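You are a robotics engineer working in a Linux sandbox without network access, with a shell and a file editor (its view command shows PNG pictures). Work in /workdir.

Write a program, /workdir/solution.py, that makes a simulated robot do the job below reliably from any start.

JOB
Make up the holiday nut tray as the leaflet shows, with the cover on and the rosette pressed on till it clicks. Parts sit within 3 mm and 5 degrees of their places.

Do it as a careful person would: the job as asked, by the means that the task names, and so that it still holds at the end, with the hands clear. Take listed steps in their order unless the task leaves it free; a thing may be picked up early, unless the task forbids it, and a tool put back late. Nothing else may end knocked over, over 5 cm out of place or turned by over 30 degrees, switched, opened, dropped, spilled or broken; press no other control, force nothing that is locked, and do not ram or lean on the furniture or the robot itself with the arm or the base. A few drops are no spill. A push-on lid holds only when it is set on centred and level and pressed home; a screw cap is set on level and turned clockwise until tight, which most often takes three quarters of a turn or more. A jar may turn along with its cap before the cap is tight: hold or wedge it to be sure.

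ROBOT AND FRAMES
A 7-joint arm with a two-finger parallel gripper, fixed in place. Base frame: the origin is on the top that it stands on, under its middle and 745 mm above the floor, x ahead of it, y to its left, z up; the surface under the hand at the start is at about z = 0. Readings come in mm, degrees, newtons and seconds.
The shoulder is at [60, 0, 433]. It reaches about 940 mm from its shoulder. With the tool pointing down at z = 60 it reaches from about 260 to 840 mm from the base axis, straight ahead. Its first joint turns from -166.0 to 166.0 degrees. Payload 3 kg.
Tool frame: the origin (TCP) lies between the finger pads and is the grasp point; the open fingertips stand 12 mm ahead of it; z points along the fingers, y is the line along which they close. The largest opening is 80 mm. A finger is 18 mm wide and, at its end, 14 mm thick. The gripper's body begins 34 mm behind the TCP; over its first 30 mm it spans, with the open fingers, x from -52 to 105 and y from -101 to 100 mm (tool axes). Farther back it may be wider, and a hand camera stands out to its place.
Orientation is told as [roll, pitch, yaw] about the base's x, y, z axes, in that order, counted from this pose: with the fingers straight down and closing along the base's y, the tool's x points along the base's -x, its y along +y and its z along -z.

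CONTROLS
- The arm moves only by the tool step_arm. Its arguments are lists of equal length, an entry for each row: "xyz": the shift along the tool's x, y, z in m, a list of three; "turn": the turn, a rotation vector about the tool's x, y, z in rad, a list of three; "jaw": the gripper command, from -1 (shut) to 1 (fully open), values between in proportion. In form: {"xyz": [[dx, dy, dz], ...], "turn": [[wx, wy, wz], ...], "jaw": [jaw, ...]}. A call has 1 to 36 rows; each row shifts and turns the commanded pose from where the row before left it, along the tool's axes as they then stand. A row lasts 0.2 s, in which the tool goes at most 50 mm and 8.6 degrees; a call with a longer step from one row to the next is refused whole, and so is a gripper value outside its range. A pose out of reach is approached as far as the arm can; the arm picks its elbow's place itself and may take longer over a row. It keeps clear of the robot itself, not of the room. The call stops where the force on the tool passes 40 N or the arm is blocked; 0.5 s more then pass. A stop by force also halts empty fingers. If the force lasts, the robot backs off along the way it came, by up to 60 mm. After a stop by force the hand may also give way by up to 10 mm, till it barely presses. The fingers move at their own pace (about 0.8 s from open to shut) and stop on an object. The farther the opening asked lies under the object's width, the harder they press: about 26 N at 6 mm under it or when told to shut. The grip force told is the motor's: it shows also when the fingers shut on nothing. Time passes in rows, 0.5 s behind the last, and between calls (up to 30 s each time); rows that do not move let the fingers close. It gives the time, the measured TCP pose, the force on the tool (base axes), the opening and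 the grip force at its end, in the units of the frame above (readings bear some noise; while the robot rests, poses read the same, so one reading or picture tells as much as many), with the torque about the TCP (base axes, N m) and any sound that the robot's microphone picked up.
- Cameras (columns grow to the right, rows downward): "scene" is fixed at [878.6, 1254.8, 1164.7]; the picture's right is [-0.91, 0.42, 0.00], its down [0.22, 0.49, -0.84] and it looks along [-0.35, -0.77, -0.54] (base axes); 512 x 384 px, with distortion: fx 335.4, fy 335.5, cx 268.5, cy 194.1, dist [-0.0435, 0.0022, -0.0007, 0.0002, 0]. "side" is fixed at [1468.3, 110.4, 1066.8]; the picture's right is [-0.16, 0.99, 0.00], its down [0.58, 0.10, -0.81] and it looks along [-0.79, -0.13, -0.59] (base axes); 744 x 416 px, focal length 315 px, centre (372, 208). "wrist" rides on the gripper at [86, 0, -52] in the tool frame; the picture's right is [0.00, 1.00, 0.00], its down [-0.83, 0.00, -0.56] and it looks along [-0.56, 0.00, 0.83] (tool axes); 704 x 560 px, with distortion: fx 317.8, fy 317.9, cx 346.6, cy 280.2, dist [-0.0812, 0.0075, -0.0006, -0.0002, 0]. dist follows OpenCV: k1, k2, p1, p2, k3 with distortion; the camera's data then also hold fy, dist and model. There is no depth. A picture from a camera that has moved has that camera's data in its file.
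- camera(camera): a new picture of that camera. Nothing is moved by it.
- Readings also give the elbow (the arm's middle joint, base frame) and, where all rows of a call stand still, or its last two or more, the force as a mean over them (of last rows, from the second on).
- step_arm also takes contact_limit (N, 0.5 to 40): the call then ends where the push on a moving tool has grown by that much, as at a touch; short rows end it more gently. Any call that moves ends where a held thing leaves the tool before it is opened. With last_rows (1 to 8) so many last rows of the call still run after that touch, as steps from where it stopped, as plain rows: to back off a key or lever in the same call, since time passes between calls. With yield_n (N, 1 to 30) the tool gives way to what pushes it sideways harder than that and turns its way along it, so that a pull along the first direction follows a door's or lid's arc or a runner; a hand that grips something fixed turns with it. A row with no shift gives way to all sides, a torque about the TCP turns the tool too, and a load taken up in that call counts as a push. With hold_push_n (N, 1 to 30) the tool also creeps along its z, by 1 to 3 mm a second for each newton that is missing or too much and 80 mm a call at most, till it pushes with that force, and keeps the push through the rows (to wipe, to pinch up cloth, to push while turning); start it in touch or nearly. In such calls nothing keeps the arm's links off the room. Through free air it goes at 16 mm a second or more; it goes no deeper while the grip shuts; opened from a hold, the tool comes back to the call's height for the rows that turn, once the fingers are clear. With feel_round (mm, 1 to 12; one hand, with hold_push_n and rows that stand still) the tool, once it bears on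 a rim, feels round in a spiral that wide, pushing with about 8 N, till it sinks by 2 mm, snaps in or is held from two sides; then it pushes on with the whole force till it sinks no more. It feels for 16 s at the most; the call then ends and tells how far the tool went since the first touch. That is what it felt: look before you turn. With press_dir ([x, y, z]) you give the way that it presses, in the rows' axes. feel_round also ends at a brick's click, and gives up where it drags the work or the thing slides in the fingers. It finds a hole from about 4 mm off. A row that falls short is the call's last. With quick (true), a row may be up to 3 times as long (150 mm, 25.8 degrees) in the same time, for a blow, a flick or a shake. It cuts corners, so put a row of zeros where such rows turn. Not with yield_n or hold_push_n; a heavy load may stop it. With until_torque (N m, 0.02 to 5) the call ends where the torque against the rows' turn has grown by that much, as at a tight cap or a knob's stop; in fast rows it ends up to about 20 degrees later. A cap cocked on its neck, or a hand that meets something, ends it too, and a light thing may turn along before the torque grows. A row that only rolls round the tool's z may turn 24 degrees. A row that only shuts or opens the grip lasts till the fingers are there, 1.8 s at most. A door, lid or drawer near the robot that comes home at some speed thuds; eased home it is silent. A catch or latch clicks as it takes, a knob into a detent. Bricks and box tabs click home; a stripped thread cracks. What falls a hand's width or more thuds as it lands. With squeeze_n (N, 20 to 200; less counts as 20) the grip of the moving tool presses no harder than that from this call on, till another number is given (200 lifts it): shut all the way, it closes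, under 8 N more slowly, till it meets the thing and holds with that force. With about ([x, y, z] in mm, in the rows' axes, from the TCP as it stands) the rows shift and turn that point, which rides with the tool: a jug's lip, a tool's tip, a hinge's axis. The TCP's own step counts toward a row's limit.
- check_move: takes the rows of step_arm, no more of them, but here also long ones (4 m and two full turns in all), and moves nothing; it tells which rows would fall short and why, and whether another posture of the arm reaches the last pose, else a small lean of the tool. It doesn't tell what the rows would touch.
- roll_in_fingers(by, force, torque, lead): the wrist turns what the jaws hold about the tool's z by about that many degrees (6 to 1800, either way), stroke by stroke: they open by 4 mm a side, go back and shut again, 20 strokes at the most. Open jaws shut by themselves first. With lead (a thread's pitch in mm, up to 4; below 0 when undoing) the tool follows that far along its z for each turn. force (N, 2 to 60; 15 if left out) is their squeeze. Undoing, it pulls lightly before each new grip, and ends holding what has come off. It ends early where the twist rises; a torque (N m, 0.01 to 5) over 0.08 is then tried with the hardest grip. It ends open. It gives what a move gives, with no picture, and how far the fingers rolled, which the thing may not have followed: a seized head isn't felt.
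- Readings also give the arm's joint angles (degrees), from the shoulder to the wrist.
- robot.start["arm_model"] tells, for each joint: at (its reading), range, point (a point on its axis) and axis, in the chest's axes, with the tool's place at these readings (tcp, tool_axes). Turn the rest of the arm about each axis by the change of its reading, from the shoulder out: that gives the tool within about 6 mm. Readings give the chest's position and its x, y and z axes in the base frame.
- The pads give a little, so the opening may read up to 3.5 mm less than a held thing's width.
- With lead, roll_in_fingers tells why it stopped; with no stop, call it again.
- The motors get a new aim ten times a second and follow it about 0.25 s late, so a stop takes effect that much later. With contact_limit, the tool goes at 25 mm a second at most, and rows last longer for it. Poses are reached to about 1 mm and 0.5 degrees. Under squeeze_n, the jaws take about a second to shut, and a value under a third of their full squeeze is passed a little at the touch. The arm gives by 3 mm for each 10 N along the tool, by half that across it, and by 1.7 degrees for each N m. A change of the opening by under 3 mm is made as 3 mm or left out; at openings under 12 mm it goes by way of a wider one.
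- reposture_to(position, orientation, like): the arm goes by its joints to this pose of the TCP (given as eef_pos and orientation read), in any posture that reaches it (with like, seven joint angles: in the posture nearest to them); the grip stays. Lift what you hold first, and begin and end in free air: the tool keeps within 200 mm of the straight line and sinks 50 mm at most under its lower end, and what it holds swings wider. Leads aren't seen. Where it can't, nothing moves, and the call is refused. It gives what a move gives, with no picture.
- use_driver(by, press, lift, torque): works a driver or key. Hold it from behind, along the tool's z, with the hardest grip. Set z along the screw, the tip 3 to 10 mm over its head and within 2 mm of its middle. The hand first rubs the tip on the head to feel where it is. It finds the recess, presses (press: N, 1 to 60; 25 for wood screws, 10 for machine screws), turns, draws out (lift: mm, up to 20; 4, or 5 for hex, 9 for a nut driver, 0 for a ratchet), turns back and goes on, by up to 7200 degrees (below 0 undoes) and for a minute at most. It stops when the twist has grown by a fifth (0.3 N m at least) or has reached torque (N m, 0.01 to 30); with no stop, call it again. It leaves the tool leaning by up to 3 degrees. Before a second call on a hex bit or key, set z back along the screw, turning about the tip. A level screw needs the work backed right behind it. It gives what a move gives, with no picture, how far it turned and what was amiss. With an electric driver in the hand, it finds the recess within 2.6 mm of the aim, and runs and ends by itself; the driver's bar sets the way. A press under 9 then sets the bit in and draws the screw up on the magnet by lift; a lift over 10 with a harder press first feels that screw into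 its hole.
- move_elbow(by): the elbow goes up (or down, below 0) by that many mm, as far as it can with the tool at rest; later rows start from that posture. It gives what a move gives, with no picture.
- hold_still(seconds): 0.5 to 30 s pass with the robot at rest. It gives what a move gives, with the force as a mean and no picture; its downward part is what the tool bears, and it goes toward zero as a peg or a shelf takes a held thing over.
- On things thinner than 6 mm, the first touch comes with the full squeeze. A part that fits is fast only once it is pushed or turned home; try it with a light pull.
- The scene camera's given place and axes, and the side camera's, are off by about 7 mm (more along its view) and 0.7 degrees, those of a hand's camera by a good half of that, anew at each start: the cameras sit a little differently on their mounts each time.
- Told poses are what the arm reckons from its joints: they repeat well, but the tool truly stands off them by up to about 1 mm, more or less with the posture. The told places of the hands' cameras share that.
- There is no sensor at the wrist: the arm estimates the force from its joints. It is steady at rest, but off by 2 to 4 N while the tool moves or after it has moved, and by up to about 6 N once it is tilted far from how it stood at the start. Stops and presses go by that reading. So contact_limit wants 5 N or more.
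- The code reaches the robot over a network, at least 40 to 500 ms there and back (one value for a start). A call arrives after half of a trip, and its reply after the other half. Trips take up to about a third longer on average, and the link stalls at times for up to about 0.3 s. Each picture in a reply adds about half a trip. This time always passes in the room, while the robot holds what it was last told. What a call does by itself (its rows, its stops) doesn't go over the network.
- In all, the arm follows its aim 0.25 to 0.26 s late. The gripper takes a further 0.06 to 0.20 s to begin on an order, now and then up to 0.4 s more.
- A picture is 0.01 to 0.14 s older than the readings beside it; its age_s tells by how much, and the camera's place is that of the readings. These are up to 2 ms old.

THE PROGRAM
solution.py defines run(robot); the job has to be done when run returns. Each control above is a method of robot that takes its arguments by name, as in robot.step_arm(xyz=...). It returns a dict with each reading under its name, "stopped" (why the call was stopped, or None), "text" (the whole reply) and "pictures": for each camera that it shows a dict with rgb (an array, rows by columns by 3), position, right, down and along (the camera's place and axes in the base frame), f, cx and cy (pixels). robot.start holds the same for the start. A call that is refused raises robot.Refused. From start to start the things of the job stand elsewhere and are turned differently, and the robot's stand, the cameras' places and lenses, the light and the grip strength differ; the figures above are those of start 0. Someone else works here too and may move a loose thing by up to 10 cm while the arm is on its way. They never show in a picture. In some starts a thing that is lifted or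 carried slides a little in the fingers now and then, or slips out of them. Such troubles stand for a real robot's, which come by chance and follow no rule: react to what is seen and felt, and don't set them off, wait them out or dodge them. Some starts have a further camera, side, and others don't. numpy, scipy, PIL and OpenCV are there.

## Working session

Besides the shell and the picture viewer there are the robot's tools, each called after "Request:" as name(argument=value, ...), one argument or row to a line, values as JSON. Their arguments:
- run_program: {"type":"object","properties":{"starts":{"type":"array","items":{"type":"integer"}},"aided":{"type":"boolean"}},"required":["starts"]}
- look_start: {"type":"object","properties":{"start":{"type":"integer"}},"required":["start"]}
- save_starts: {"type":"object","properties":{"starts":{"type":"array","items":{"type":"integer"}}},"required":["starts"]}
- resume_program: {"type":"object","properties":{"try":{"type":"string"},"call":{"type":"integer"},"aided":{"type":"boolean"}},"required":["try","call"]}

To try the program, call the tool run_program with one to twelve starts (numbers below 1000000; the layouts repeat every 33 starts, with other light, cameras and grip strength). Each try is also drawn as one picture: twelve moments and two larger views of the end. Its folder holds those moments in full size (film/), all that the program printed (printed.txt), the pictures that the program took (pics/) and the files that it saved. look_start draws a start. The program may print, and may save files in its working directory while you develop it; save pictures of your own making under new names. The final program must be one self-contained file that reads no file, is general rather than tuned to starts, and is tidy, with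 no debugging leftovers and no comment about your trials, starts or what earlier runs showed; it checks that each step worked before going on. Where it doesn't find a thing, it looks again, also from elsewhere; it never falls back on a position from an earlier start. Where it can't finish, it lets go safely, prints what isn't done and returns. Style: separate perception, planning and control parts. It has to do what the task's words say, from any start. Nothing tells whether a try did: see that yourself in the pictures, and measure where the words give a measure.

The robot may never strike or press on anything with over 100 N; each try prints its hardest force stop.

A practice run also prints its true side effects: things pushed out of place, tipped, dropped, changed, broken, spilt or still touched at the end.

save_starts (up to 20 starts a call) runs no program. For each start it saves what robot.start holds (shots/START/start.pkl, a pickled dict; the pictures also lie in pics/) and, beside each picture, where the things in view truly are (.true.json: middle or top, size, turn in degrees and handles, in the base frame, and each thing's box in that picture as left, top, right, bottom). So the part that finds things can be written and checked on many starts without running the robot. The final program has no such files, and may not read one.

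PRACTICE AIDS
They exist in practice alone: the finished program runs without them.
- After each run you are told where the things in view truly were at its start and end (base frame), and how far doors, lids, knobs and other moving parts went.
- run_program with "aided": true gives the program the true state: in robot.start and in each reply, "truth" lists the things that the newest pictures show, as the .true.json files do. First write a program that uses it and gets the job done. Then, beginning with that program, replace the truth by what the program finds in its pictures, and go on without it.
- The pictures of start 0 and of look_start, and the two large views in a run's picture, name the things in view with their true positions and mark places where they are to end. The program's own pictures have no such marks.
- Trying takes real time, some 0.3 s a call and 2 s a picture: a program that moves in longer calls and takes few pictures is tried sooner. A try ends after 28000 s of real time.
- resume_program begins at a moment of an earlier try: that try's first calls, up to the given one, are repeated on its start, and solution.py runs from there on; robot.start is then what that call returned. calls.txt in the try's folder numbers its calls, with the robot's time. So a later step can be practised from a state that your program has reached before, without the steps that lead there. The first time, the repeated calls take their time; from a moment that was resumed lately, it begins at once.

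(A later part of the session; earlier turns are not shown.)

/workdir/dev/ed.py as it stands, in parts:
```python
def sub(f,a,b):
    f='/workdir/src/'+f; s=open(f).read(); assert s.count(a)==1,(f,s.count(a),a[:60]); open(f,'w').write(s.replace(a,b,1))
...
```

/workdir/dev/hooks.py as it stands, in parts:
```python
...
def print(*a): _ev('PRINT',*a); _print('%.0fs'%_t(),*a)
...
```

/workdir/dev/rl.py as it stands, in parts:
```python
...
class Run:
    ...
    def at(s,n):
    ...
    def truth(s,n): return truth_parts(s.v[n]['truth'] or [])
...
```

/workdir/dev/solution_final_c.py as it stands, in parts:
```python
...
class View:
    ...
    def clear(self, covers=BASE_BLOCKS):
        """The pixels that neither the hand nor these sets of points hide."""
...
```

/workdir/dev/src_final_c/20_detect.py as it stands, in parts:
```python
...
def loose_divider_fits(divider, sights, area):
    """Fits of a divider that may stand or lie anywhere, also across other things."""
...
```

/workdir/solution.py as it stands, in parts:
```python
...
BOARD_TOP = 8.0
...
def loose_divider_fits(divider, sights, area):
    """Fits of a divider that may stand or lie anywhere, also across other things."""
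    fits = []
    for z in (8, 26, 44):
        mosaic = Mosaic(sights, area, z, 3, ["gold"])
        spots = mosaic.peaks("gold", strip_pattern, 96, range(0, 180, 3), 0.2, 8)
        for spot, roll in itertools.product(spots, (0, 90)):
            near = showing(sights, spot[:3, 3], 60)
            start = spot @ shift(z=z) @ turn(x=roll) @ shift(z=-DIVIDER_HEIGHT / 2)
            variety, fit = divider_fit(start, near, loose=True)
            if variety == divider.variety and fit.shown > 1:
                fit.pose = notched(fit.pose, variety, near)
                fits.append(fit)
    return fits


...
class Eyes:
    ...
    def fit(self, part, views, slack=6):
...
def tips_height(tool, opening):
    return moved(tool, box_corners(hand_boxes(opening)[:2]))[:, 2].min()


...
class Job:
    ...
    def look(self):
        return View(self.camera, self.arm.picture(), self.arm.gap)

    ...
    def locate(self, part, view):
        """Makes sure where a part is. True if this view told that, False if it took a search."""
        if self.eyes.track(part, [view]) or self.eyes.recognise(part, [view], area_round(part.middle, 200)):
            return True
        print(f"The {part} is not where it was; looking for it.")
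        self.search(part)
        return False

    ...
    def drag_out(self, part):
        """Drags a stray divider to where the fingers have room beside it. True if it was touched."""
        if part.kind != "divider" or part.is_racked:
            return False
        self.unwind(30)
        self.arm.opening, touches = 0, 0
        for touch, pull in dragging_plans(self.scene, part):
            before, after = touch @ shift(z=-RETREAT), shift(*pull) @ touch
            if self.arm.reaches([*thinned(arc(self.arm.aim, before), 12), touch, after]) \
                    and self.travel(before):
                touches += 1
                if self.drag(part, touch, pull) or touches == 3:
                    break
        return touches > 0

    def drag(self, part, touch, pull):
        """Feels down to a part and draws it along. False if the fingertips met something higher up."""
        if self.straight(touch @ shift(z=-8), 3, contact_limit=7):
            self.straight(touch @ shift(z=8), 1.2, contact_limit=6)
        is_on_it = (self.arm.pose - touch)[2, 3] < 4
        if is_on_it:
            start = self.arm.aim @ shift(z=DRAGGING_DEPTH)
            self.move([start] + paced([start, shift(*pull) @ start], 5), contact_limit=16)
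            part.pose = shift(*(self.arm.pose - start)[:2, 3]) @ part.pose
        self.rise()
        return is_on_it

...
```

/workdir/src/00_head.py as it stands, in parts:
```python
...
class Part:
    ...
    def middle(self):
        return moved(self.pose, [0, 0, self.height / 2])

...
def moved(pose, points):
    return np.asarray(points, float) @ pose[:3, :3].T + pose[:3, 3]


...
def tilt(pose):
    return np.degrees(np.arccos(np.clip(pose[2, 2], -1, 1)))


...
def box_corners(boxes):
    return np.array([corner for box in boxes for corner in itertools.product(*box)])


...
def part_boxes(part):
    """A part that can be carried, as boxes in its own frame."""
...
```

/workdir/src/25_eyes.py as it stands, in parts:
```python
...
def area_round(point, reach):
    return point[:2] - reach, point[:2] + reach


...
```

```bash
cd /workdir && W=170 ./ev 052_start17 0 292 | grep -E "tray|INJECT|PRINT|stop" | head -60; cat dev/ed.py; sed -n 100,329p src/00_head.py
```

```text
 101.6 #56 fit tray q0.91 [0.91] shown0.81 moved [-0.2,-0.1,0,0,0,0] err[0.4,0,0] tilt 0.0/0 dyaw 0.3
 119.6 #61 stop row 11: contact [468.8,58.1,31.3] F [0.4,0.7,-0.5] gap 2.3
 129.5 #66 fit tray q0.95 [0.95] shown0.94 moved [-0.2,0.6,-0.1,0,0,0] err[0.8,0.5,-0.1] tilt 0.0/0 dyaw 0.3
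 149.2 #78 INJECT gap 20.1 1
 152.1 #80 PRINT Setback: the long divider slipped out of the fingers.
 191.1 #103 fit tray q0.87 [0.87] shown0.78 moved [0.3,-0.7,0.2,0,0,0] err[0.4,-0.2,0.1] tilt 0.0/0 dyaw 0.3
 209.9 #109 stop row 10: contact [421.2,25.7,35.5] F [1.2,-0.7,1.5] gap 2.4
 219.6 #114 fit tray q0.91 [0.91] shown0.87 moved [-0.2,0.3,0,0,0,0] err[0.5,0.1,0.1] tilt 0.0/0 dyaw 0.2
 241.0 #127 fit tray q0.94 [0.94] shown0.67 moved [0.3,0.3,0.4,-0.1,0,0] err[1,0.1,0.5] tilt 0.0/0 dyaw 0.3
 258.9 #132 stop row 11: contact [420,77.2,30.8] F [0.2,0,0.6] gap 2.5
 268.9 #137 fit tray q0.96 [0.96] shown0.85 moved [-0.5,-0.7,-0.2,0,0,-0.1] err[0.1,0.1,0.3] tilt 0.0/0 dyaw 0.2
 286.9 #149 INJECT gap 21.4 1
 289.8 #151 PRINT Setback: the short divider slipped out of the fingers.
def sub(f,a,b):
    f='/workdir/src/'+f; s=open(f).read(); assert s.count(a)==1,(f,s.count(a),a[:60]); open(f,'w').write(s.replace(a,b,1))
def cut(f,start,end,new):
    f='/workdir/src/'+f; s=open(f).read(); i=s.index(start); j=s.index(end,i) if end else len(s); open(f,'w').write(s[:i]+new+s[j:])
H,V,D,E,P,C,J='00_head.py 10_vision.py 20_detect.py 25_eyes.py 30_planning.py 40_control.py 50_job.py'.split()
        self.parts, self.tray, self.leaflet = [], None, None
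        self.free_spots = []            # level places from which a part has been taken
        self.racks = []                 # the poses in which the dividers were found
        self.midline = None             # a point in line with both boards' middles: a long divider's rack

    def all(self, kind, variety):
        return [part for part in self.parts if (part.kind, part.variety) == (kind, variety)]

    def missing(self):
        """The sorts of parts that the leaflet calls for and that have not all been found."""
        wanted = collections.Counter((step.kind, step.variety) for step in leaflet_steps())
        return [sort for sort, count in wanted.items() if len(self.all(*sort)) < count]

    def move(self, part, pose):
        """Gives a part a new pose. What has been placed goes along with the tray."""
        if part is self.tray:
            for other in self.parts:
                if other.placed:
                    other.pose = pose @ inverse(part.pose) @ other.pose
        part.pose = pose


def shift(x=0.0, y=0.0, z=0.0):
    pose = np.eye(4)
    pose[:3, 3] = x, y, z
    return pose


def turn(x=0.0, y=0.0, z=0.0):
    """The turn given by a rotation vector in degrees."""
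    pose = np.eye(4)
    pose[:3, :3] = cv2.Rodrigues(np.radians([x, y, z]).astype(float))[0]
    return pose


def inverse(pose):
    back = np.eye(4)
    back[:3, :3] = pose[:3, :3].T
    back[:3, 3] = -pose[:3, :3].T @ pose[:3, 3]
    return back


def moved(pose, points):
    return np.asarray(points, float) @ pose[:3, :3].T + pose[:3, 3]


def turn_vector(pose):
    return Rotation.from_matrix(pose[:3, :3]).as_rotvec(degrees=True)


def heading(vector):
    return np.degrees(np.arctan2(vector[1], vector[0]))


def tilt(pose):
    return np.degrees(np.arccos(np.clip(pose[2, 2], -1, 1)))


def wrapped(angle, low=-180.0):
    return (angle - low) % 360.0 + low


def length(vector):
    return np.linalg.norm(vector, axis=-1)


def unit(vector):
    return vector / np.maximum(length(vector), 1e-9)[..., None]


def levelled(pose, z=0.0):
    return shift(*pose[:2, 3], z) @ turn(z=heading(pose[:3, 0]))


def tool_pose(position, yaw, pitch=0.0, roll=0.0):
    """A positive pitch swings the fingers toward the camera's side and raises the camera."""
    return shift(*position) @ turn(z=yaw) @ turn(y=pitch) @ turn(x=roll) @ HAND_DOWN


def tool_angles(pose):
    """Yaw, pitch and roll of a tool pose."""
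    return Rotation.from_matrix((pose @ HAND_DOWN)[:3, :3]).as_euler("ZYX", degrees=True)


def blend(start, goal, share):
    """The pose that lies this share of the straight way from start to goal."""
    pose = start @ turn(*(share * turn_vector(inverse(start) @ goal)))
    pose[:3, 3] = start[:3, 3] + share * (goal[:3, 3] - start[:3, 3])
    return pose


def flat_pose(middle, yaw, floor, roll=90):
    """The pose of a divider that lies on its side at this spot."""
    return (shift(*middle[:2], floor + DIVIDER_THICKNESS / 2) @ turn(z=yaw) @ turn(x=roll)
            @ shift(z=-DIVIDER_HEIGHT / 2))


Step = collections.namedtuple("Step", "kind variety seat")


def leaflet_steps():
    """The parts in the leaflet's order, each with its pose in the tray's frame."""
    steps = [Step("divider", "long", shift(0, side * CELL[1] / 2, TRAY_FLOOR)) for side in (1, -1)]
    steps += [Step("divider", "short", shift(side * CELL[0] / 2, 0, TRAY_FLOOR) @ turn(z=90))
              for side in (-1, 1)]
    steps += [Step("cup", colour, shift((column - 1) * CELL[0], (1 - row) * CELL[1], TRAY_FLOOR))
              for row, colours in enumerate(CUP_ROWS) for column, colour in enumerate(colours)]
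    return steps + [Step("cover", "", shift(z=TRAY_FLOOR)),
                    Step("rosette", "", shift(z=TRAY_FLOOR + KNOB_TOP))]


def ring(radius, z, count):
    angle = np.arange(count) * 2 * np.pi / count
    return np.c_[radius * np.cos(angle), radius * np.sin(angle), np.full(count, float(z))]


def segment(start, end, spacing):
    start, end = np.asarray(start, float), np.asarray(end, float)
    return np.linspace(start, end, max(2, int(length(end - start) / spacing) + 1))


def corners(half, z):
    return [(half[0], half[1], z), (-half[0], half[1], z), (-half[0], -half[1], z),
            (half[0], -half[1], z)]


def rectangle(half, z, spacing):
    loop = corners(half, z)
    return np.vstack([segment(loop[i - 1], loop[i], spacing) for i in range(4)])


def box_corners(boxes):
    return np.array([corner for box in boxes for corner in itertools.product(*box)])


def box_distance(boxes, points):
    """Each point's signed distance from the nearest of the boxes."""
    middles, halves = boxes.mean(axis=2), (boxes[..., 1] - boxes[..., 0]) / 2
    outside = [np.abs(points[:, i] - middles[:, [i]]) - halves[:, [i]] for i in range(3)]
    inside = np.minimum(functools.reduce(np.maximum, outside), 0)
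    return (np.sqrt(sum(np.maximum(side, 0) ** 2 for side in outside)) + inside).min(axis=0)


@functools.lru_cache(16)
def hand_boxes(opening):
    """The gripper as boxes (x, y, z ranges in the tool frame), the fingers first."""
    gap = opening / 2
    boxes = []
    for near, far, x, z in ((0, 14, 9, (-8, FINGERTIP)), (3, 21, 10, (-20, -8)),
                            (8, 27, 11, (-34, -20))):
        boxes += [((-x, x), (gap + near, gap + far), z), ((-x, x), (-gap - far, -gap - near), z)]
    boxes += [((-22, 22), (-101, 101), (-50, -34)), ((-32, 32), (-101, 101), (-105, -50)),
              ((-52, -22), (-18, 18), (-90, -43)), ((68, 117), (-23, 23), (-90, -38)),
              ((30, 90), (-10, 10), (-120, -65)), ((-52, 52), (-52, 52), (-290, -105))]
    return np.array(boxes, float)


def base_blocks():
    """The robot's plate and its column, each as points on its surface."""
    (x0, x1), (y0, y1), (z0, z1) = BASE_PLATE
    half, middle = np.array([x1 - x0, y1 - y0]) / 2, [(x0 + x1) / 2, (y0 + y1) / 2, 0]
    plate = [rectangle(half, z, 8) + middle for z in (z0, (z0 + z1) / 2, z1)]
    plate += [rectangle(half - inset, z1, 12) + middle for inset in range(15, 110, 15)]
    column = [ring(75, z, 36) + [SHOULDER[0], 0, 0] for z in np.arange(z1, SHOULDER[2], 25)]
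    return np.vstack(plate), np.vstack(column)


BASE_BLOCKS = base_blocks()


def part_blocks(part):
    """What of a part is not transparent, as convex sets of points in its own frame."""
    if part.kind == "tray":
        loops = np.array([corners(half, z) for half in (TRAY_OUTSIDE, TRAY_INSIDE)
                          for z in (TRAY_FLOOR, TRAY_TOP)])
        return [np.vstack([loops[:, i - 1], loops[:, i]]) for i in range(4)]
    if part.kind == "divider":
        return [box_corners(part_boxes(part))]
    profile = {"cup": CUP_PROFILE, "rosette": ROSETTE_PROFILE,
               "cover": ((KNOB_RADIUS, COVER_HEIGHT), (KNOB_RADIUS, PEG_TOP))}[part.kind]
    return [np.vstack([ring(radius, z, 20) for radius, z in profile])]


def part_boxes(part):
    """A part that can be carried, as boxes in its own frame."""
    if part.kind == "divider":
        half = DIVIDER_LENGTH[part.variety] / 2
        return np.array([((-half, half), (-1.5, 1.5), (0, DIVIDER_HEIGHT))])
    if part.kind == "cover":
        x, y = COVER_HALF
        return np.array([((-x, x), (-y, y), (0, COVER_HEIGHT))])
    radius = CUP_RADIUS if part.kind == "cup" else ROSETTE_RADIUS
    wide, narrow = 0.92 * radius, 0.5 * radius
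    return np.array([((-wide, wide), (-narrow, narrow), (0, part.height)),
                     ((-narrow, narrow), (-wide, wide), (0, part.height))])


def rack_points(rack):
    holder = rectangle(HOLDER_HALF, HOLDER_HEIGHT, 6)
    return np.vstack([moved(rack @ shift(side * HOLDER_OFFSET), holder) for side in (1, -1)])


def board_points(rack, midline):
    """Points just under the top of the board, in a band along this rack."""
    band = [segment((-BOARD_HALF, y, -2), (BOARD_HALF, y, -2), 6)
            for y in np.linspace(-BOARD_MARGIN, BOARD_MARGIN, 6)]
    return moved(rack @ shift(moved(inverse(rack), midline)[0]), np.vstack(band))


def part_points(part):
    """Points on the surfaces of a part that the hand could touch, in the base frame."""
    if part.kind == "cup":
        points = [ring(CUP_RADIUS, 38, 24), ring(CUP_RADIUS, 24, 24), ring(21, 11, 20),
                  ring(19, 0, 20), ring(11, 38, 6), ring(9, 0, 5)]
    elif part.kind == "rosette":
        points = [ring(radius, z, 16) for radius, z in ((8, 0), *ROSETTE_PROFILE)]
    elif part.kind == "divider":
        half = DIVIDER_LENGTH[part.variety] / 2
        points = [segment((-half, 0, z), (half, 0, z), 6) for z in (0, 11, DIVIDER_HEIGHT)]
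    elif part.kind == "tray":
        points = [rectangle(TRAY_OUTSIDE, TRAY_TOP, 6), rectangle(TRAY_INSIDE, TRAY_TOP, 6),
                  rectangle(TRAY_OUTSIDE, 24, 8), rectangle(TRAY_SLAB, TRAY_FLOOR, 8)]
        points += [rectangle(np.multiply(TRAY_INSIDE, share), TRAY_FLOOR, 12)
                   for share in np.linspace(0.1, 0.9, 7)]
    else:
        points = [rectangle(COVER_HALF, z, 8) for z in (0, 22, COVER_HEIGHT)]
        points += [rectangle(np.multiply(COVER_HALF, share), COVER_HEIGHT, 11)
                   for share in np.linspace(0.12, 0.89, 8)]
        points += [ring(KNOB_RADIUS, KNOB_TOP, 10), ring(PEG_RADIUS, PEG_TOP, 3)]
    return moved(part.pose, np.vstack(points))
```

```bash
cd /workdir/dev && cat > t_sunk.py <<'E'
from rl import *
R=Run('052_start17')
for n in R.v:
    if 135<n<200:
        t=[t for t in (R.v[n]['truth'] or []) if t['name']=='marble tray']
        print(n,t and (t[0]['centre'],t[0]['yaw']))
R=Run('052_start39'); ns=[k for k in R.v if 186<k<=196]; print(ns)
vs=[R.at(n)[0] for n in ns]; v,sc,e=R.at(ns[-1])
T=[p for p in R.truth(ns[-1]) if p.kind=='divider']; print([(str(p),p.middle.round(),round(tilt(p.pose))) for p in T])
d=[p for p in sc.parts if p.kind=='divider' and not p.placed][0]
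sights=[(v,v.clear()) for v in vs[-3:]]; area=area_round(d.middle,200)
for f in loose_divider_fits(d,sights,area):
    print(moved(f.pose,[0,0,11]).round(1),round(tilt(f.pose)),'q%.2f'%f.quality,np.round(f.scores,2),round(f.shown,2), moved(f.pose,box_corners(part_boxes(d)))[:,2].min().round(1))
cv2.imwrite('/tmp/l.png',np.hstack([cv2.resize(v.rgb[...,::-1],None,fx=0.7,fy=0.7) for v in vs[-3:]]))
E
python3 t_sunk.py; grep -n "def divider_fit" -A28 ../src/20_detect.py
```

```text
137 ([438.0, 51.0, 18.0], -56.0)
141 ([438.0, 51.0, 18.0], -56.0)
155 ([438.0, 51.0, 18.0], -56.0)
158 ([438.0, 51.0, 18.0], -56.0)
161 ([438.0, 51.0, 18.0], -56.0)
167 ([438.0, 51.0, 18.0], -56.0)
170 ([438.0, 51.0, 18.0], -56.0)
173 ([438.0, 51.0, 18.0], -56.0)
184 ([434.0, 60.0, 18.0], -59.0)
187 ([434.0, 60.0, 18.0], -59.0)
190 ([434.0, 60.0, 18.0], -59.0)
198 ([434.0, 60.0, 18.0], -59.0)
[189, 193, 196]
[('long divider', array([488.,  -8.,  25.]), 0), ('short divider', array([401., -94.,   2.]), 0), ('long divider', array([447.,  32.,  25.]), 0), ('short divider', array([490.,  35.,  25.]), 0)]
[394.2 -99.3  -0.9] 16 q0.53 [0.56 0.51 0.53] 3.0 -13.9
[397.6 -88.   16.6] 46 q0.36 [0.57 0.36 0.15] 2.71 6.1
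[456.5 -38.9  25.2] 0 q0.34 [0.68 0.06 0.28] 2.06 14.1
[461.5 -47.   12. ] 70 q0.45 [0.58 0.09 0.67] 2.07 6.1
[439.2 -33.   28.9] 140 q0.14 [0.08 0.09 0.25] 2.16 -2.6
[487.5  45.6  10.6] 131 q0.31 [0.67 0.   0.26] 1.39 -1.1
[399.  -84.6  21.4] 19 q0.29 [0.45 0.36 0.05] 2.71 10.3
[399.  -84.6  21.4] 19 q0.29 [0.45 0.36 0.05] 2.71 10.3
[456.6 -38.9  25.2] 0 q0.34 [0.68 0.06 0.29] 2.06 14.0
[461.7 -46.9  13.9] 79 q0.45 [0.51 0.2  0.64] 2.06 9.0
[395.5 -77.6  25.7] 19 q0.20 [0.43 0.05 0.11] 2.76 14.7
[395.2 -88.4  22.7] 101 q0.42 [0.66 0.59 0.  ] 3.0 18.0
[395.6 -77.6  25.7] 19 q0.20 [0.43 0.05 0.11] 2.75 14.6
[395.7 -89.1  23.1] 98 q0.43 [0.69 0.59 0.  ] 3.0 19.9
[487.6  35.1  26.8] 1 q0.40 [0.78 0.24 0.18] 1.1 14.0
[483.4  39.3  26.5] 1 q0.50 [0.76 0.   0.74] 1.11 13.9
[452.5  15.3  46.3] 72 q0.21 [0.11 0.35 0.17] 1.97 28.1
158:def divider_fit(spot, sights, loose=False):
159-    """The divider along a gold strip seen at this spot, long or short as its ends show.
160-
161-    A loose one may lie higher or lower than the spot, and aslant.
162-    """
163-    spread = [0.01, 12, 12, 15, 8, 8] if loose else [0.01, 10, 1, 1, 1, 6]
164-    line = Fit(looks("divider", "short")[:1], spot, sights, spread,
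165-               (14,) * loose + (10, 7, 5, 3.5, 2.5, 1.5), PIVOT["divider"]).pose
166-    steps = np.arange(-160.0, 161.0)
167-    points = moved(line, np.c_[steps, 0 * steps, 0 * steps + 17])
168-    gold, seen = np.zeros((2, len(steps)))
169-    for view, clear in sights:
170-        pixels, depth = view.project(points[None])
171-        weight = (sample(clear, pixels) * (depth > 20) / depth ** 2)[0]
172-        gold += weight * view.colour("gold", pixels)[0]
173-        seen += weight
174-    gold /= np.maximum(seen, 1e-12)
175-
176-    def contrast(choice):
177-        beyond = np.abs(steps - choice[1]) - DIVIDER_LENGTH[choice[0]] / 2
178-        return (gold[between(beyond, -20, 0)].mean() - gold[between(beyond, 0, 12)].mean())
179-
180-    variety, offset = max(itertools.product(DIVIDER_LENGTH, range(-45, 46)), key=contrast)
181-    lean = sink = 5 if loose else 0.5
182-    return variety, fit_part(Part("divider", variety, line), line @ shift(offset), sights, 3, lean, sink)
183-
184-
185-def notched(pose, variety, sights):
186-    """A divider's pose, or that with its long edges swapped, as the pictures show its notches."""
```

```bash
cd /workdir/dev && cat > e1.py <<'E'
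from ed import *
sub(D,'''            if variety == divider.variety and fit.shown > 1:
''','''            lowest = moved(fit.pose, box_corners(part_boxes(divider)))[:, 2].min()
            if variety == divider.variety and fit.shown > 1 and lowest > -5:
''')
sub(J,'''                    break
        return touches > 0

    def drag(self, part, touch, pull):
        """Feels down to a part and draws it along. False if the fingertips met something higher up."""
''','''                    break
        if touches:
            self.locate(self.scene.tray, self.look())
        return touches > 0

    def drag(self, part, touch, pull):
        """Feels down to a part and draws it along. False if the fingertips met something else."""
''')
sub(J,'''        is_on_it = (self.arm.pose - touch)[2, 3] < 4
''','''        is_on_it = (self.arm.pose - touch)[2, 3] < 4 and abs(tips_height(self.arm.pose, 0) - BOARD_TOP) > 1.2
''')
E
python3 e1.py && cd .. && awk 'length>110' src/*.py; ./mk && cat dev/drop3.txt >> solution.py && python3 -c "import solution"
```

```text
2735 lines
```

Request:
run_program(
  starts=[39,17,1,10],
  aided=true,
)

```text
start 39: the program ran to its end; ended at 629 s after 323 calls; force stops 0; side effects: none; picture: runs/053_start39/film.png
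truly, at the start (base frame, mm): marble tray middle [468.0, 10.0, 18.0], turned -133.0 degrees; long divider middle [605.0, 158.0, 19.0], turned -45.0 degrees; short divider middle [381.0, -115.0, 19.0], turned -45.0 degrees; long divider middle [578.0, 132.0, 19.0], turned -45.0 degrees; short divider middle [354.0, -142.0, 19.0], turned -45.0 degrees; hazelnut cup middle [711.0, 264.0, 27.0], turned -135.0 degrees; chickpea cup middle [578.0, 451.0, 19.0], turned -67.0 degrees; pistachio cup middle [745.0, 112.0, 27.0], turned -101.0 degrees; raisin cup middle [595.0, 268.0, 27.0], turned -135.0 degrees; turkish delight cup middle [734.0, 397.0, 27.0], turned -21.0 degrees; raisin cup middle [771.0, 204.0, 27.0], turned -135.0 degrees; pistachio cup middle [778.0, 314.0, 27.0], turned -144.0 degrees; chickpea cup middle [676.0, 197.0, 27.0], turned 23.0 degrees; hazelnut cup middle [634.0, 354.0, 27.0], turned -131.0 degrees; tray cover middle [223.0, -223.0, 42.0], turned -135.0 degrees; rosette middle [268.0, -29.0, 19.0], turned -135.0 degrees
truly, at the end (base frame, mm): marble tray middle [468.0, 13.0, 18.0], turned -134.0 degrees; long divider middle [489.0, -7.0, 25.0], turned 46.0 degrees; short divider middle [446.0, -11.0, 25.0], turned 136.0 degrees; long divider middle [447.0, 33.0, 25.0], turned 46.0 degrees; short divider middle [491.0, 37.0, 25.0], turned -44.0 degrees; hazelnut cup middle [711.0, 264.0, 27.0], turned -135.0 degrees; chickpea cup middle [578.0, 451.0, 19.0], turned -67.0 degrees; pistachio cup middle [745.0, 111.0, 27.0], turned -101.0 degrees; raisin cup middle [594.0, 268.0, 27.0], turned -135.0 degrees; turkish delight cup middle [733.0, 397.0, 27.0], turned -21.0 degrees; raisin cup middle [771.0, 204.0, 27.0], turned -135.0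 degrees; pistachio cup middle [777.0, 313.0, 27.0], turned -144.0 degrees; chickpea cup middle [676.0, 196.0, 27.0], turned 23.0 degrees; hazelnut cup middle [633.0, 353.0, 27.0], turned -131.0 degrees; tray cover middle [223.0, -224.0, 42.0], turned -135.0 degrees; rosette middle [268.0, -29.0, 19.0], turned -135.0 degrees
129s Setback: the long divider slipped out of the fingers.
248s Setback: the short divider slipped out of the fingers.
276s Setback: no way was found to take the short divider.
324s Setback: no way was found to take the short divider.
381s Setback: no way was found to take the short divider.
463s Setback: no way was found to take the short divider.
527s Setback: no way was found to take the short divider.
629s Not done: red cup, blue cup, green cup, white cup, purple cup, white cup, green cup, blue cup, red cup, cover, rosette.
JUDGE BAD worst 466.6 red cup 291.0, blue cup 278.3, green cup 335.3, white cup 224.4, purple cup 466.6, white cup 346.0, green cup 273.9, blue cup 287.4, red cup 417.4, cover 340.9, rosette 214.8
calls 322 pics 53 cpu 104

start 17: the program ran to its end; ended at 520 s after 279 calls; force stops 0; side effects: none; picture: runs/053_start17/film.png
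truly, at the start (base frame, mm): marble tray middle [438.0, 51.0, 18.0], turned -56.0 degrees; long divider middle [605.0, 159.0, 19.0], turned -45.0 degrees; short divider middle [381.0, -115.0, 19.0], turned -45.0 degrees; long divider middle [578.0, 132.0, 19.0], turned -45.0 degrees; short divider middle [354.0, -142.0, 19.0], turned -45.0 degrees; hazelnut cup middle [711.0, 265.0, 27.0], turned -135.0 degrees; chickpea cup middle [684.0, 359.0, 27.0], turned 56.0 degrees; pistachio cup middle [690.0, 139.0, 27.0], turned 50.0 degrees; raisin cup middle [544.0, 300.0, 25.0], turned 89.0 degrees; turkish delight cup middle [846.0, 289.0, 27.0], turned -75.0 degrees; raisin cup middle [746.0, 189.0, 27.0], turned 30.0 degrees; pistachio cup middle [779.0, 338.0, 27.0], turned -109.0 degrees; chickpea cup middle [614.0, 229.0, 27.0], turned 112.0 degrees; hazelnut cup middle [475.0, 467.0, 19.0], turned 76.0 degrees; tray cover middle [223.0, -223.0, 42.0], turned -135.0 degrees; rosette middle [246.0, 8.0, 14.0], turned -14.0 degrees
truly, at the end (base frame, mm): marble tray middle [436.0, 55.0, 18.0], turned -57.0 degrees; long divider middle [460.0, 71.0, 25.0], turned -57.0 degrees; short divider middle [454.0, 28.0, 25.0], turned 33.0 degrees; long divider middle [412.0, 40.0, 25.0], turned -57.0 degrees; short divider middle [419.0, 82.0, 25.0], turned 33.0 degrees; hazelnut cup middle [711.0, 265.0, 27.0], turned -135.0 degrees; chickpea cup middle [684.0, 359.0, 27.0], turned 56.0 degrees; pistachio cup middle [690.0, 139.0, 27.0], turned 50.0 degrees; raisin cup middle [544.0, 300.0, 25.0], turned 89.0 degrees; turkish delight cup middle [846.0, 289.0, 27.0], turned -75.0 degrees; raisin cup middle [746.0, 189.0, 27.0], turned 30.0 degrees; pistachio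 cup middle [779.0, 338.0, 27.0], turned -110.0 degrees; chickpea cup middle [614.0, 229.0, 27.0], turned 112.0 degrees; hazelnut cup middle [475.0, 467.0, 19.0], turned 76.0 degrees; tray cover middle [224.0, -223.0, 42.0], turned -135.0 degrees; rosette middle [246.0, 8.0, 14.0], turned -14.0 degrees
156s Setback: the long divider slipped out of the fingers.
293s Setback: the short divider slipped out of the fingers.
344s Setback: no way was found to take the short divider.
393s Setback: no way was found to take the short divider.
462s Setback: no way was found to take the short divider.
520s Not done: red cup, blue cup, green cup, white cup, purple cup, white cup, green cup, blue cup, red cup, cover, rosette.
JUDGE BAD worst 472.1 red cup 290.5, blue cup 193.5, green cup 201.9, white cup 238.9, purple cup 472.1, white cup 307.6, green cup 342.3, blue cup 305.1, red cup 412.1, cover 349.7, rosette 208.2
calls 278 pics 45 cpu 76

start 1: the program ran to its end; ended at 1191 s after 454 calls; force stops 0; side effects: none; picture: runs/053_start1/film.png
truly, at the start (base frame, mm): marble tray middle [387.0, -271.0, 18.0], turned 180.0 degrees; long divider middle [590.0, -266.0, 19.0], turned -90.0 degrees; short divider middle [238.0, -301.0, 19.0], turned -90.0 degrees; long divider middle [552.0, -266.0, 19.0], turned -90.0 degrees; short divider middle [200.0, -301.0, 19.0], turned -90.0 degrees; hazelnut cup middle [740.0, -266.0, 27.0], turned 180.0 degrees; chickpea cup middle [793.0, -31.0, 19.0], turned -85.0 degrees; pistachio cup middle [675.0, -368.0, 27.0], turned -92.0 degrees; raisin cup middle [660.0, -181.0, 27.0], turned 180.0 degrees; turkish delight cup middle [820.0, -351.0, 27.0], turned 180.0 degrees; raisin cup middle [748.0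, -396.0, 27.0], turned -135.0 degrees; pistachio cup middle [835.0, -262.0, 27.0], turned -79.0 degrees; chickpea cup middle [660.0, -266.0, 27.0], turned 180.0 degrees; hazelnut cup middle [740.0, -181.0, 27.0], turned 180.0 degrees; tray cover middle [50.0, -266.0, 42.0], turned 180.0 degrees; rosette middle [221.0, -132.0, 19.0], turned 27.0 degrees
truly, at the end (base frame, mm): marble tray middle [387.0, -271.0, 18.0], turned 180.0 degrees; long divider middle [387.0, -300.0, 25.0], turned 0.0 degrees; short divider middle [266.0, -297.0, 7.0], turned -90.0 degrees; long divider middle [387.0, -242.0, 25.0], turned 0.0 degrees; short divider middle [419.0, -271.0, 25.0], turned -90.0 degrees; hazelnut cup middle [740.0, -266.0, 27.0], turned 180.0 degrees; chickpea cup middle [793.0, -31.0, 19.0], turned -85.0 degrees; pistachio cup middle [675.0, -368.0, 27.0], turned -92.0 degrees; raisin cup middle [660.0, -181.0, 27.0], turned 180.0 degrees; turkish delight cup middle [820.0, -351.0, 27.0], turned 180.0 degrees; raisin cup middle [748.0, -396.0, 27.0], turned -135.0 degrees; pistachio cup middle [835.0, -262.0, 27.0], turned -79.0 degrees; chickpea cup middle [660.0, -266.0, 27.0], turned 180.0 degrees; hazelnut cup middle [740.0, -181.0, 27.0], turned 180.0 degrees; tray cover middle [50.0, -266.0, 42.0], turned 180.0 degrees; rosette middle [221.0, -132.0, 19.0], turned 27.0 degrees
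164s Setback: the long divider slipped out of the fingers.
313s Setback: the short divider slipped out of the fingers.
360s Setback: no way was found to take the short divider.
428s Setback: no way was found to take the short divider.
506s Setback: no way was found to take the short divider.
572s Setback: no way was found to take the short divider.
641s Setback: no way was found to take the short divider.
706s Setback: no way was found to take the short divider.
776s Setback: no way was found to take the short divider.
841s Setback: no way was found to take the short divider.
905s Setback: no way was found to take the short divider.
975s Setback: no way was found to take the short divider.
1043s Setback: no way was found to take the short divider.
1113s Setback: no way was found to take the short divider.
1182s Setback: no way was found to take the short divider.
1187s Stopping: the short divider could not be put in its place.
1190s Not done: short divider, red cup, blue cup, green cup, white cup, purple cup, white cup, green cup, blue cup, red cup, cover, rosette.
JUDGE BAD worst 440.4 short divider 64.0, red cup 295.6, blue cup 280.0, green cup 354.3, white cup 227.6, purple cup 440.4, white cup 348.9, green cup 271.9, blue cup 278.0, red cup 418.3, cover 337.1, rosette 226.3
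calls 453 pics 82 cpu 199

start 10: the program ran to its end; ended at 497 s after 236 calls; force stops 0; side effects: none; picture: runs/053_start10/film.png
truly, at the start (base frame, mm): marble tray middle [496.0, 10.0, 18.0], turned -135.0 degrees; long divider middle [605.0, 159.0, 19.0], turned -45.0 degrees; short divider middle [381.0, -115.0, 19.0], turned -45.0 degrees; long divider middle [578.0, 132.0, 19.0], turned -45.0 degrees; short divider middle [354.0, -142.0, 19.0], turned -45.0 degrees; hazelnut cup middle [711.0, 265.0, 27.0], turned -135.0 degrees; chickpea cup middle [708.0, 381.0, 27.0], turned -135.0 degrees; pistachio cup middle [706.0, 132.0, 27.0], turned 15.0 degrees; raisin cup middle [638.0, 207.0, 27.0], turned 15.0 degrees; turkish delight cup middle [829.0, 284.0, 27.0], turned -179.0 degrees; raisin cup middle [757.0, 202.0, 27.0], turned 58.0 degrees; pistachio cup middle [768.0, 321.0, 27.0], turned -135.0 degrees; chickpea cup middle [668.0, 316.0, 27.0], turned -142.0 degrees; hazelnut cup middle [560.0, 396.0, 19.0], turned -54.0 degrees; tray cover middle [223.0, -223.0, 42.0], turned -135.0 degrees; rosette middle [269.0, -18.0, 19.0], turned 146.0 degrees
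truly, at the end (base frame, mm): marble tray middle [496.0, 10.0, 18.0], turned -135.0 degrees; long divider middle [476.0, 31.0, 25.0], turned 45.0 degrees; short divider middle [474.0, -13.0, 25.0], turned -45.0 degrees; long divider middle [517.0, -10.0, 25.0], turned 45.0 degrees; short divider middle [519.0, 33.0, 25.0], turned -45.0 degrees; hazelnut cup middle [711.0, 265.0, 27.0], turned -135.0 degrees; chickpea cup middle [708.0, 381.0, 27.0], turned -135.0 degrees; pistachio cup middle [706.0, 132.0, 27.0], turned 15.0 degrees; raisin cup middle [638.0, 207.0, 27.0], turned 15.0 degrees; turkish delight cup middle [829.0, 284.0, 27.0], turned -179.0 degrees; raisin cup middle [757.0, 202.0, 27.0], turned 58.0 degrees; pistachio cup middle [768.0, 321.0, 27.0], turned -135.0 degrees; chickpea cup middle [668.0, 316.0, 27.0], turned -142.0 degrees; hazelnut cup middle [560.0, 396.0, 19.0], turned -54.0 degrees; tray cover middle [223.0, -223.0, 42.0], turned -135.0 degrees; rosette middle [269.0, -18.0, 19.0], turned 145.0 degrees
159s Setback: the long divider slipped out of the fingers.
194s Setback: no way was found to take the long divider.
229s The tray is not where it was; looking for it.
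264s Setback: no way was found to take the long divider.
395s Setback: the short divider slipped out of the fingers.
441s Setback: no way was found to take the short divider.
497s Not done: red cup, blue cup, green cup, white cup, purple cup, white cup, green cup, blue cup, red cup, cover, rosette.
JUDGE BAD worst 431.3 red cup 281.6, blue cup 370.5, green cup 298.9, white cup 180.1, purple cup 431.3, white cup 306.2, green cup 208.3, blue cup 340.2, red cup 397.4, cover 359.0, rosette 238.1
calls 235 pics 47 cpu 61
```

```bash
cd /workdir && ./mk final && cp solution.py dev/solution_final_d.py && rm -rf dev/src_final_d && cp -r src dev/src_final_d && awk 'length>110' solution.py | wc -l; grep -nE "truth|pickle|open\(|_ev\(|INJECT|start [0-9]|trial|run 0" solution.py; sed -n 1,100p solution.py; diff dev/solution_final_c.py solution.py | grep -c '^[<>]'
```

```text
2646 lines
0
"""Makes up the holiday nut tray as its leaflet shows.

The file has five parts: the parts' shapes, perception (wrist camera), planning,
control, and the job's steps. Lengths are in mm and angles in degrees. A pose is
a 4x4 matrix; a part's own frame has its origin in the middle of its foot and z up.
"""
import collections
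import contextlib
import functools
import itertools

import cv2
import numpy as np
from scipy import ndimage
from scipy.spatial.transform import Rotation

# =============================================================================
# The parts and the robot
# =============================================================================

# The leaflet's three rows of cups, which run along the long dividers.
CUP_ROWS = (("red", "blue", "green"), ("white", "purple", "white"), ("green", "blue", "red"))

TRAY_SLAB = (111.0, 100.5)          # half sizes of the marble slab
TRAY_OUTSIDE = (104.7, 94.1)        # and of the wooden frame on it
TRAY_INSIDE = (95.8, 85.3)
TRAY_FLOOR, TRAY_TOP = 14.0, 36.0
CELL = (64.0, 57.0)

DIVIDER_LENGTH = {"long": 198.2, "short": 177.5}
DIVIDER_HEIGHT, DIVIDER_THICKNESS = 22.0, 3.0
NOTCH = {"long": (32.0, 16.5), "short": (28.5, 5.5)}    # a notch's middle: along, and over the foot
BOARD_TOP = 8.0
BOARD_HALF, BOARD_MARGIN = 135.0, 17.0      # from a board's middle along its racks, and beside a rack
HOLDER_HALF, HOLDER_HEIGHT = (12.0, 6.1), 8.0
HOLDER_OFFSET = 60.0                # a divider's rack is two holders, this far from its middle

CUP_RADIUS, CUP_HEIGHT, CUP_MOUTH = 23.7, 38.0, 20.3
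CUP_PROFILE = ((19.4, 0), (21.8, 11), (23.2, 22), (CUP_RADIUS, CUP_HEIGHT))    # radius, height
COVER_HALF, COVER_HEIGHT = (108.3, 97.8), 44.3
KNOB_RADIUS, KNOB_TOP, PEG_RADIUS, PEG_TOP = 8.7, 60.0, 3.5, 67.0
ROSETTE_RADIUS, ROSETTE_HEIGHT = 21.0, 22.0
ROSETTE_PROFILE = ((20.4, 10), (20.4, 12.2), (13.8, 17), (8, 20.5), (3, ROSETTE_HEIGHT))     # its head
LEAFLET_SIZE, LEAFLET_LEAN = (420.0, 305.0), 30.0

SHOULDER = np.array([60.0, 0.0, 433.0])
BASE_PLATE = ((-215.0, 148.0), (-132.0, 202.0), (69.0, 101.0))
FULL_OPENING = 80.0
FINGERTIP = 12.0                    # how far the fingertips stand ahead of the TCP
UP = np.array([0.0, 0.0, 1.0])
HAND_DOWN = np.diag([-1.0, 1.0, -1.0, 1.0])


def name(thing):
    return f"{thing.variety} {thing.kind}".strip()


class Part:
    """A thing of the job: its kind, its variety (colour or length) and its pose."""

    def __init__(self, kind, variety, pose):
        self.kind, self.variety, self.pose = kind, variety, pose
        self.placed = False
        self.home = None                # where it can be set down again, once it has been lifted

    def __str__(self):
        return name(self)

    @property
    def height(self):
        return {"tray": TRAY_TOP, "divider": DIVIDER_HEIGHT, "cup": CUP_HEIGHT,
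                "cover": PEG_TOP, "rosette": ROSETTE_HEIGHT}[self.kind]

    @property
    def middle(self):
        return moved(self.pose, [0, 0, self.height / 2])

    @property
    def is_round(self):
        return self.kind in ("cup", "rosette")

    @property
    def has_fallen(self):
        """Whether it has tipped over or, if it is the cover, has come down on top of something."""
        if self.kind == "cover":
            is_away = self.home is not None and length((self.pose - self.home)[:2, 3]) > 30
            return is_away and self.pose[2, 3] > BOARD_TOP + 3
        return tilt(self.pose) > {"cup": 25, "rosette": 10, "divider": 30}.get(self.kind, 180)

    @property
    def is_racked(self):
        """Whether it is a divider that stands upright on a board."""
        return self.kind == "divider" and tilt(self.pose) < 6 and abs(self.pose[2, 3] - BOARD_TOP) < 3.5


class Scene:
    """What is known of the table: the parts found so far and the leaflet's pose and width."""

    def __init__(self):
        self.parts, self.tray, self.leaflet = [], None, None
163
```

```bash
cd /workdir && cat judge; cat dev/judge.py; python3 - <<'E'
import ast,re
s=open('solution.py').read(); t=ast.parse(s)
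names=[n.name for n in ast.walk(t) if isinstance(n,(ast.FunctionDef,ast.ClassDef))]
for n in t.body:
    if isinstance(n,ast.Assign):
        names+=[x.id for tg in n.targets for x in ast.walk(tg) if isinstance(x,ast.Name)]
print([n for n in set(names) if len(re.findall(r'\b'+n+r'\b',s))<2])
E
```

```text
#!/usr/bin/env python3
"""stdin lines: start tx ty yaw | 4 dividers x y z yaw (L S L S) | 9 cups x y z (R B G W P W G B R) | cover x y z yaw | rosette x y z"""
import sys,numpy as np
for line in sys.stdin:
    if not line.strip(): continue
    a,d,c,cv,ro=[np.array(p.split(),float) for p in line.split('|')]
    t,yaw=a[1:3],np.radians(a[3]); R=np.array([[np.cos(yaw),-np.sin(yaw)],[np.sin(yaw),np.cos(yaw)]])
    loc=lambda p:np.r_[(p[:2]-t)@R,p[2]]
    seats={'L':[(0,28.5,25),(0,-28.5,25)],'S':[(32,0,25),(-32,0,25)],'C':[(0,0,48)],'O':[(0,0,85)]}
    for r,row in enumerate(('RBG','WPW','GBR')):
        for k,ch in enumerate(row): seats.setdefault(ch,[]).append(((k-1)*64,(1-r)*57,33))
    items=list(zip('LSLS',d.reshape(4,4)))+list(zip('RBGWPWGBR',c.reshape(9,3)))+[('C',cv),('O',ro)]
    errs=[min(np.linalg.norm(loc(p)-s) for s in seats[k]) for k,p in items]
    ang=[abs((p[3]-a[3]-(90 if k=='S' else 0)+90)%180-90) for k,p in items if k in 'LSC']
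    print(int(a[0]),'OK' if max(errs)<3 and max(ang)<5 else 'BAD','worst %.1f mm (%s), %.0f deg'%(max(errs),items[int(np.argmax(errs))][0],max(ang)))
['__str__']
```

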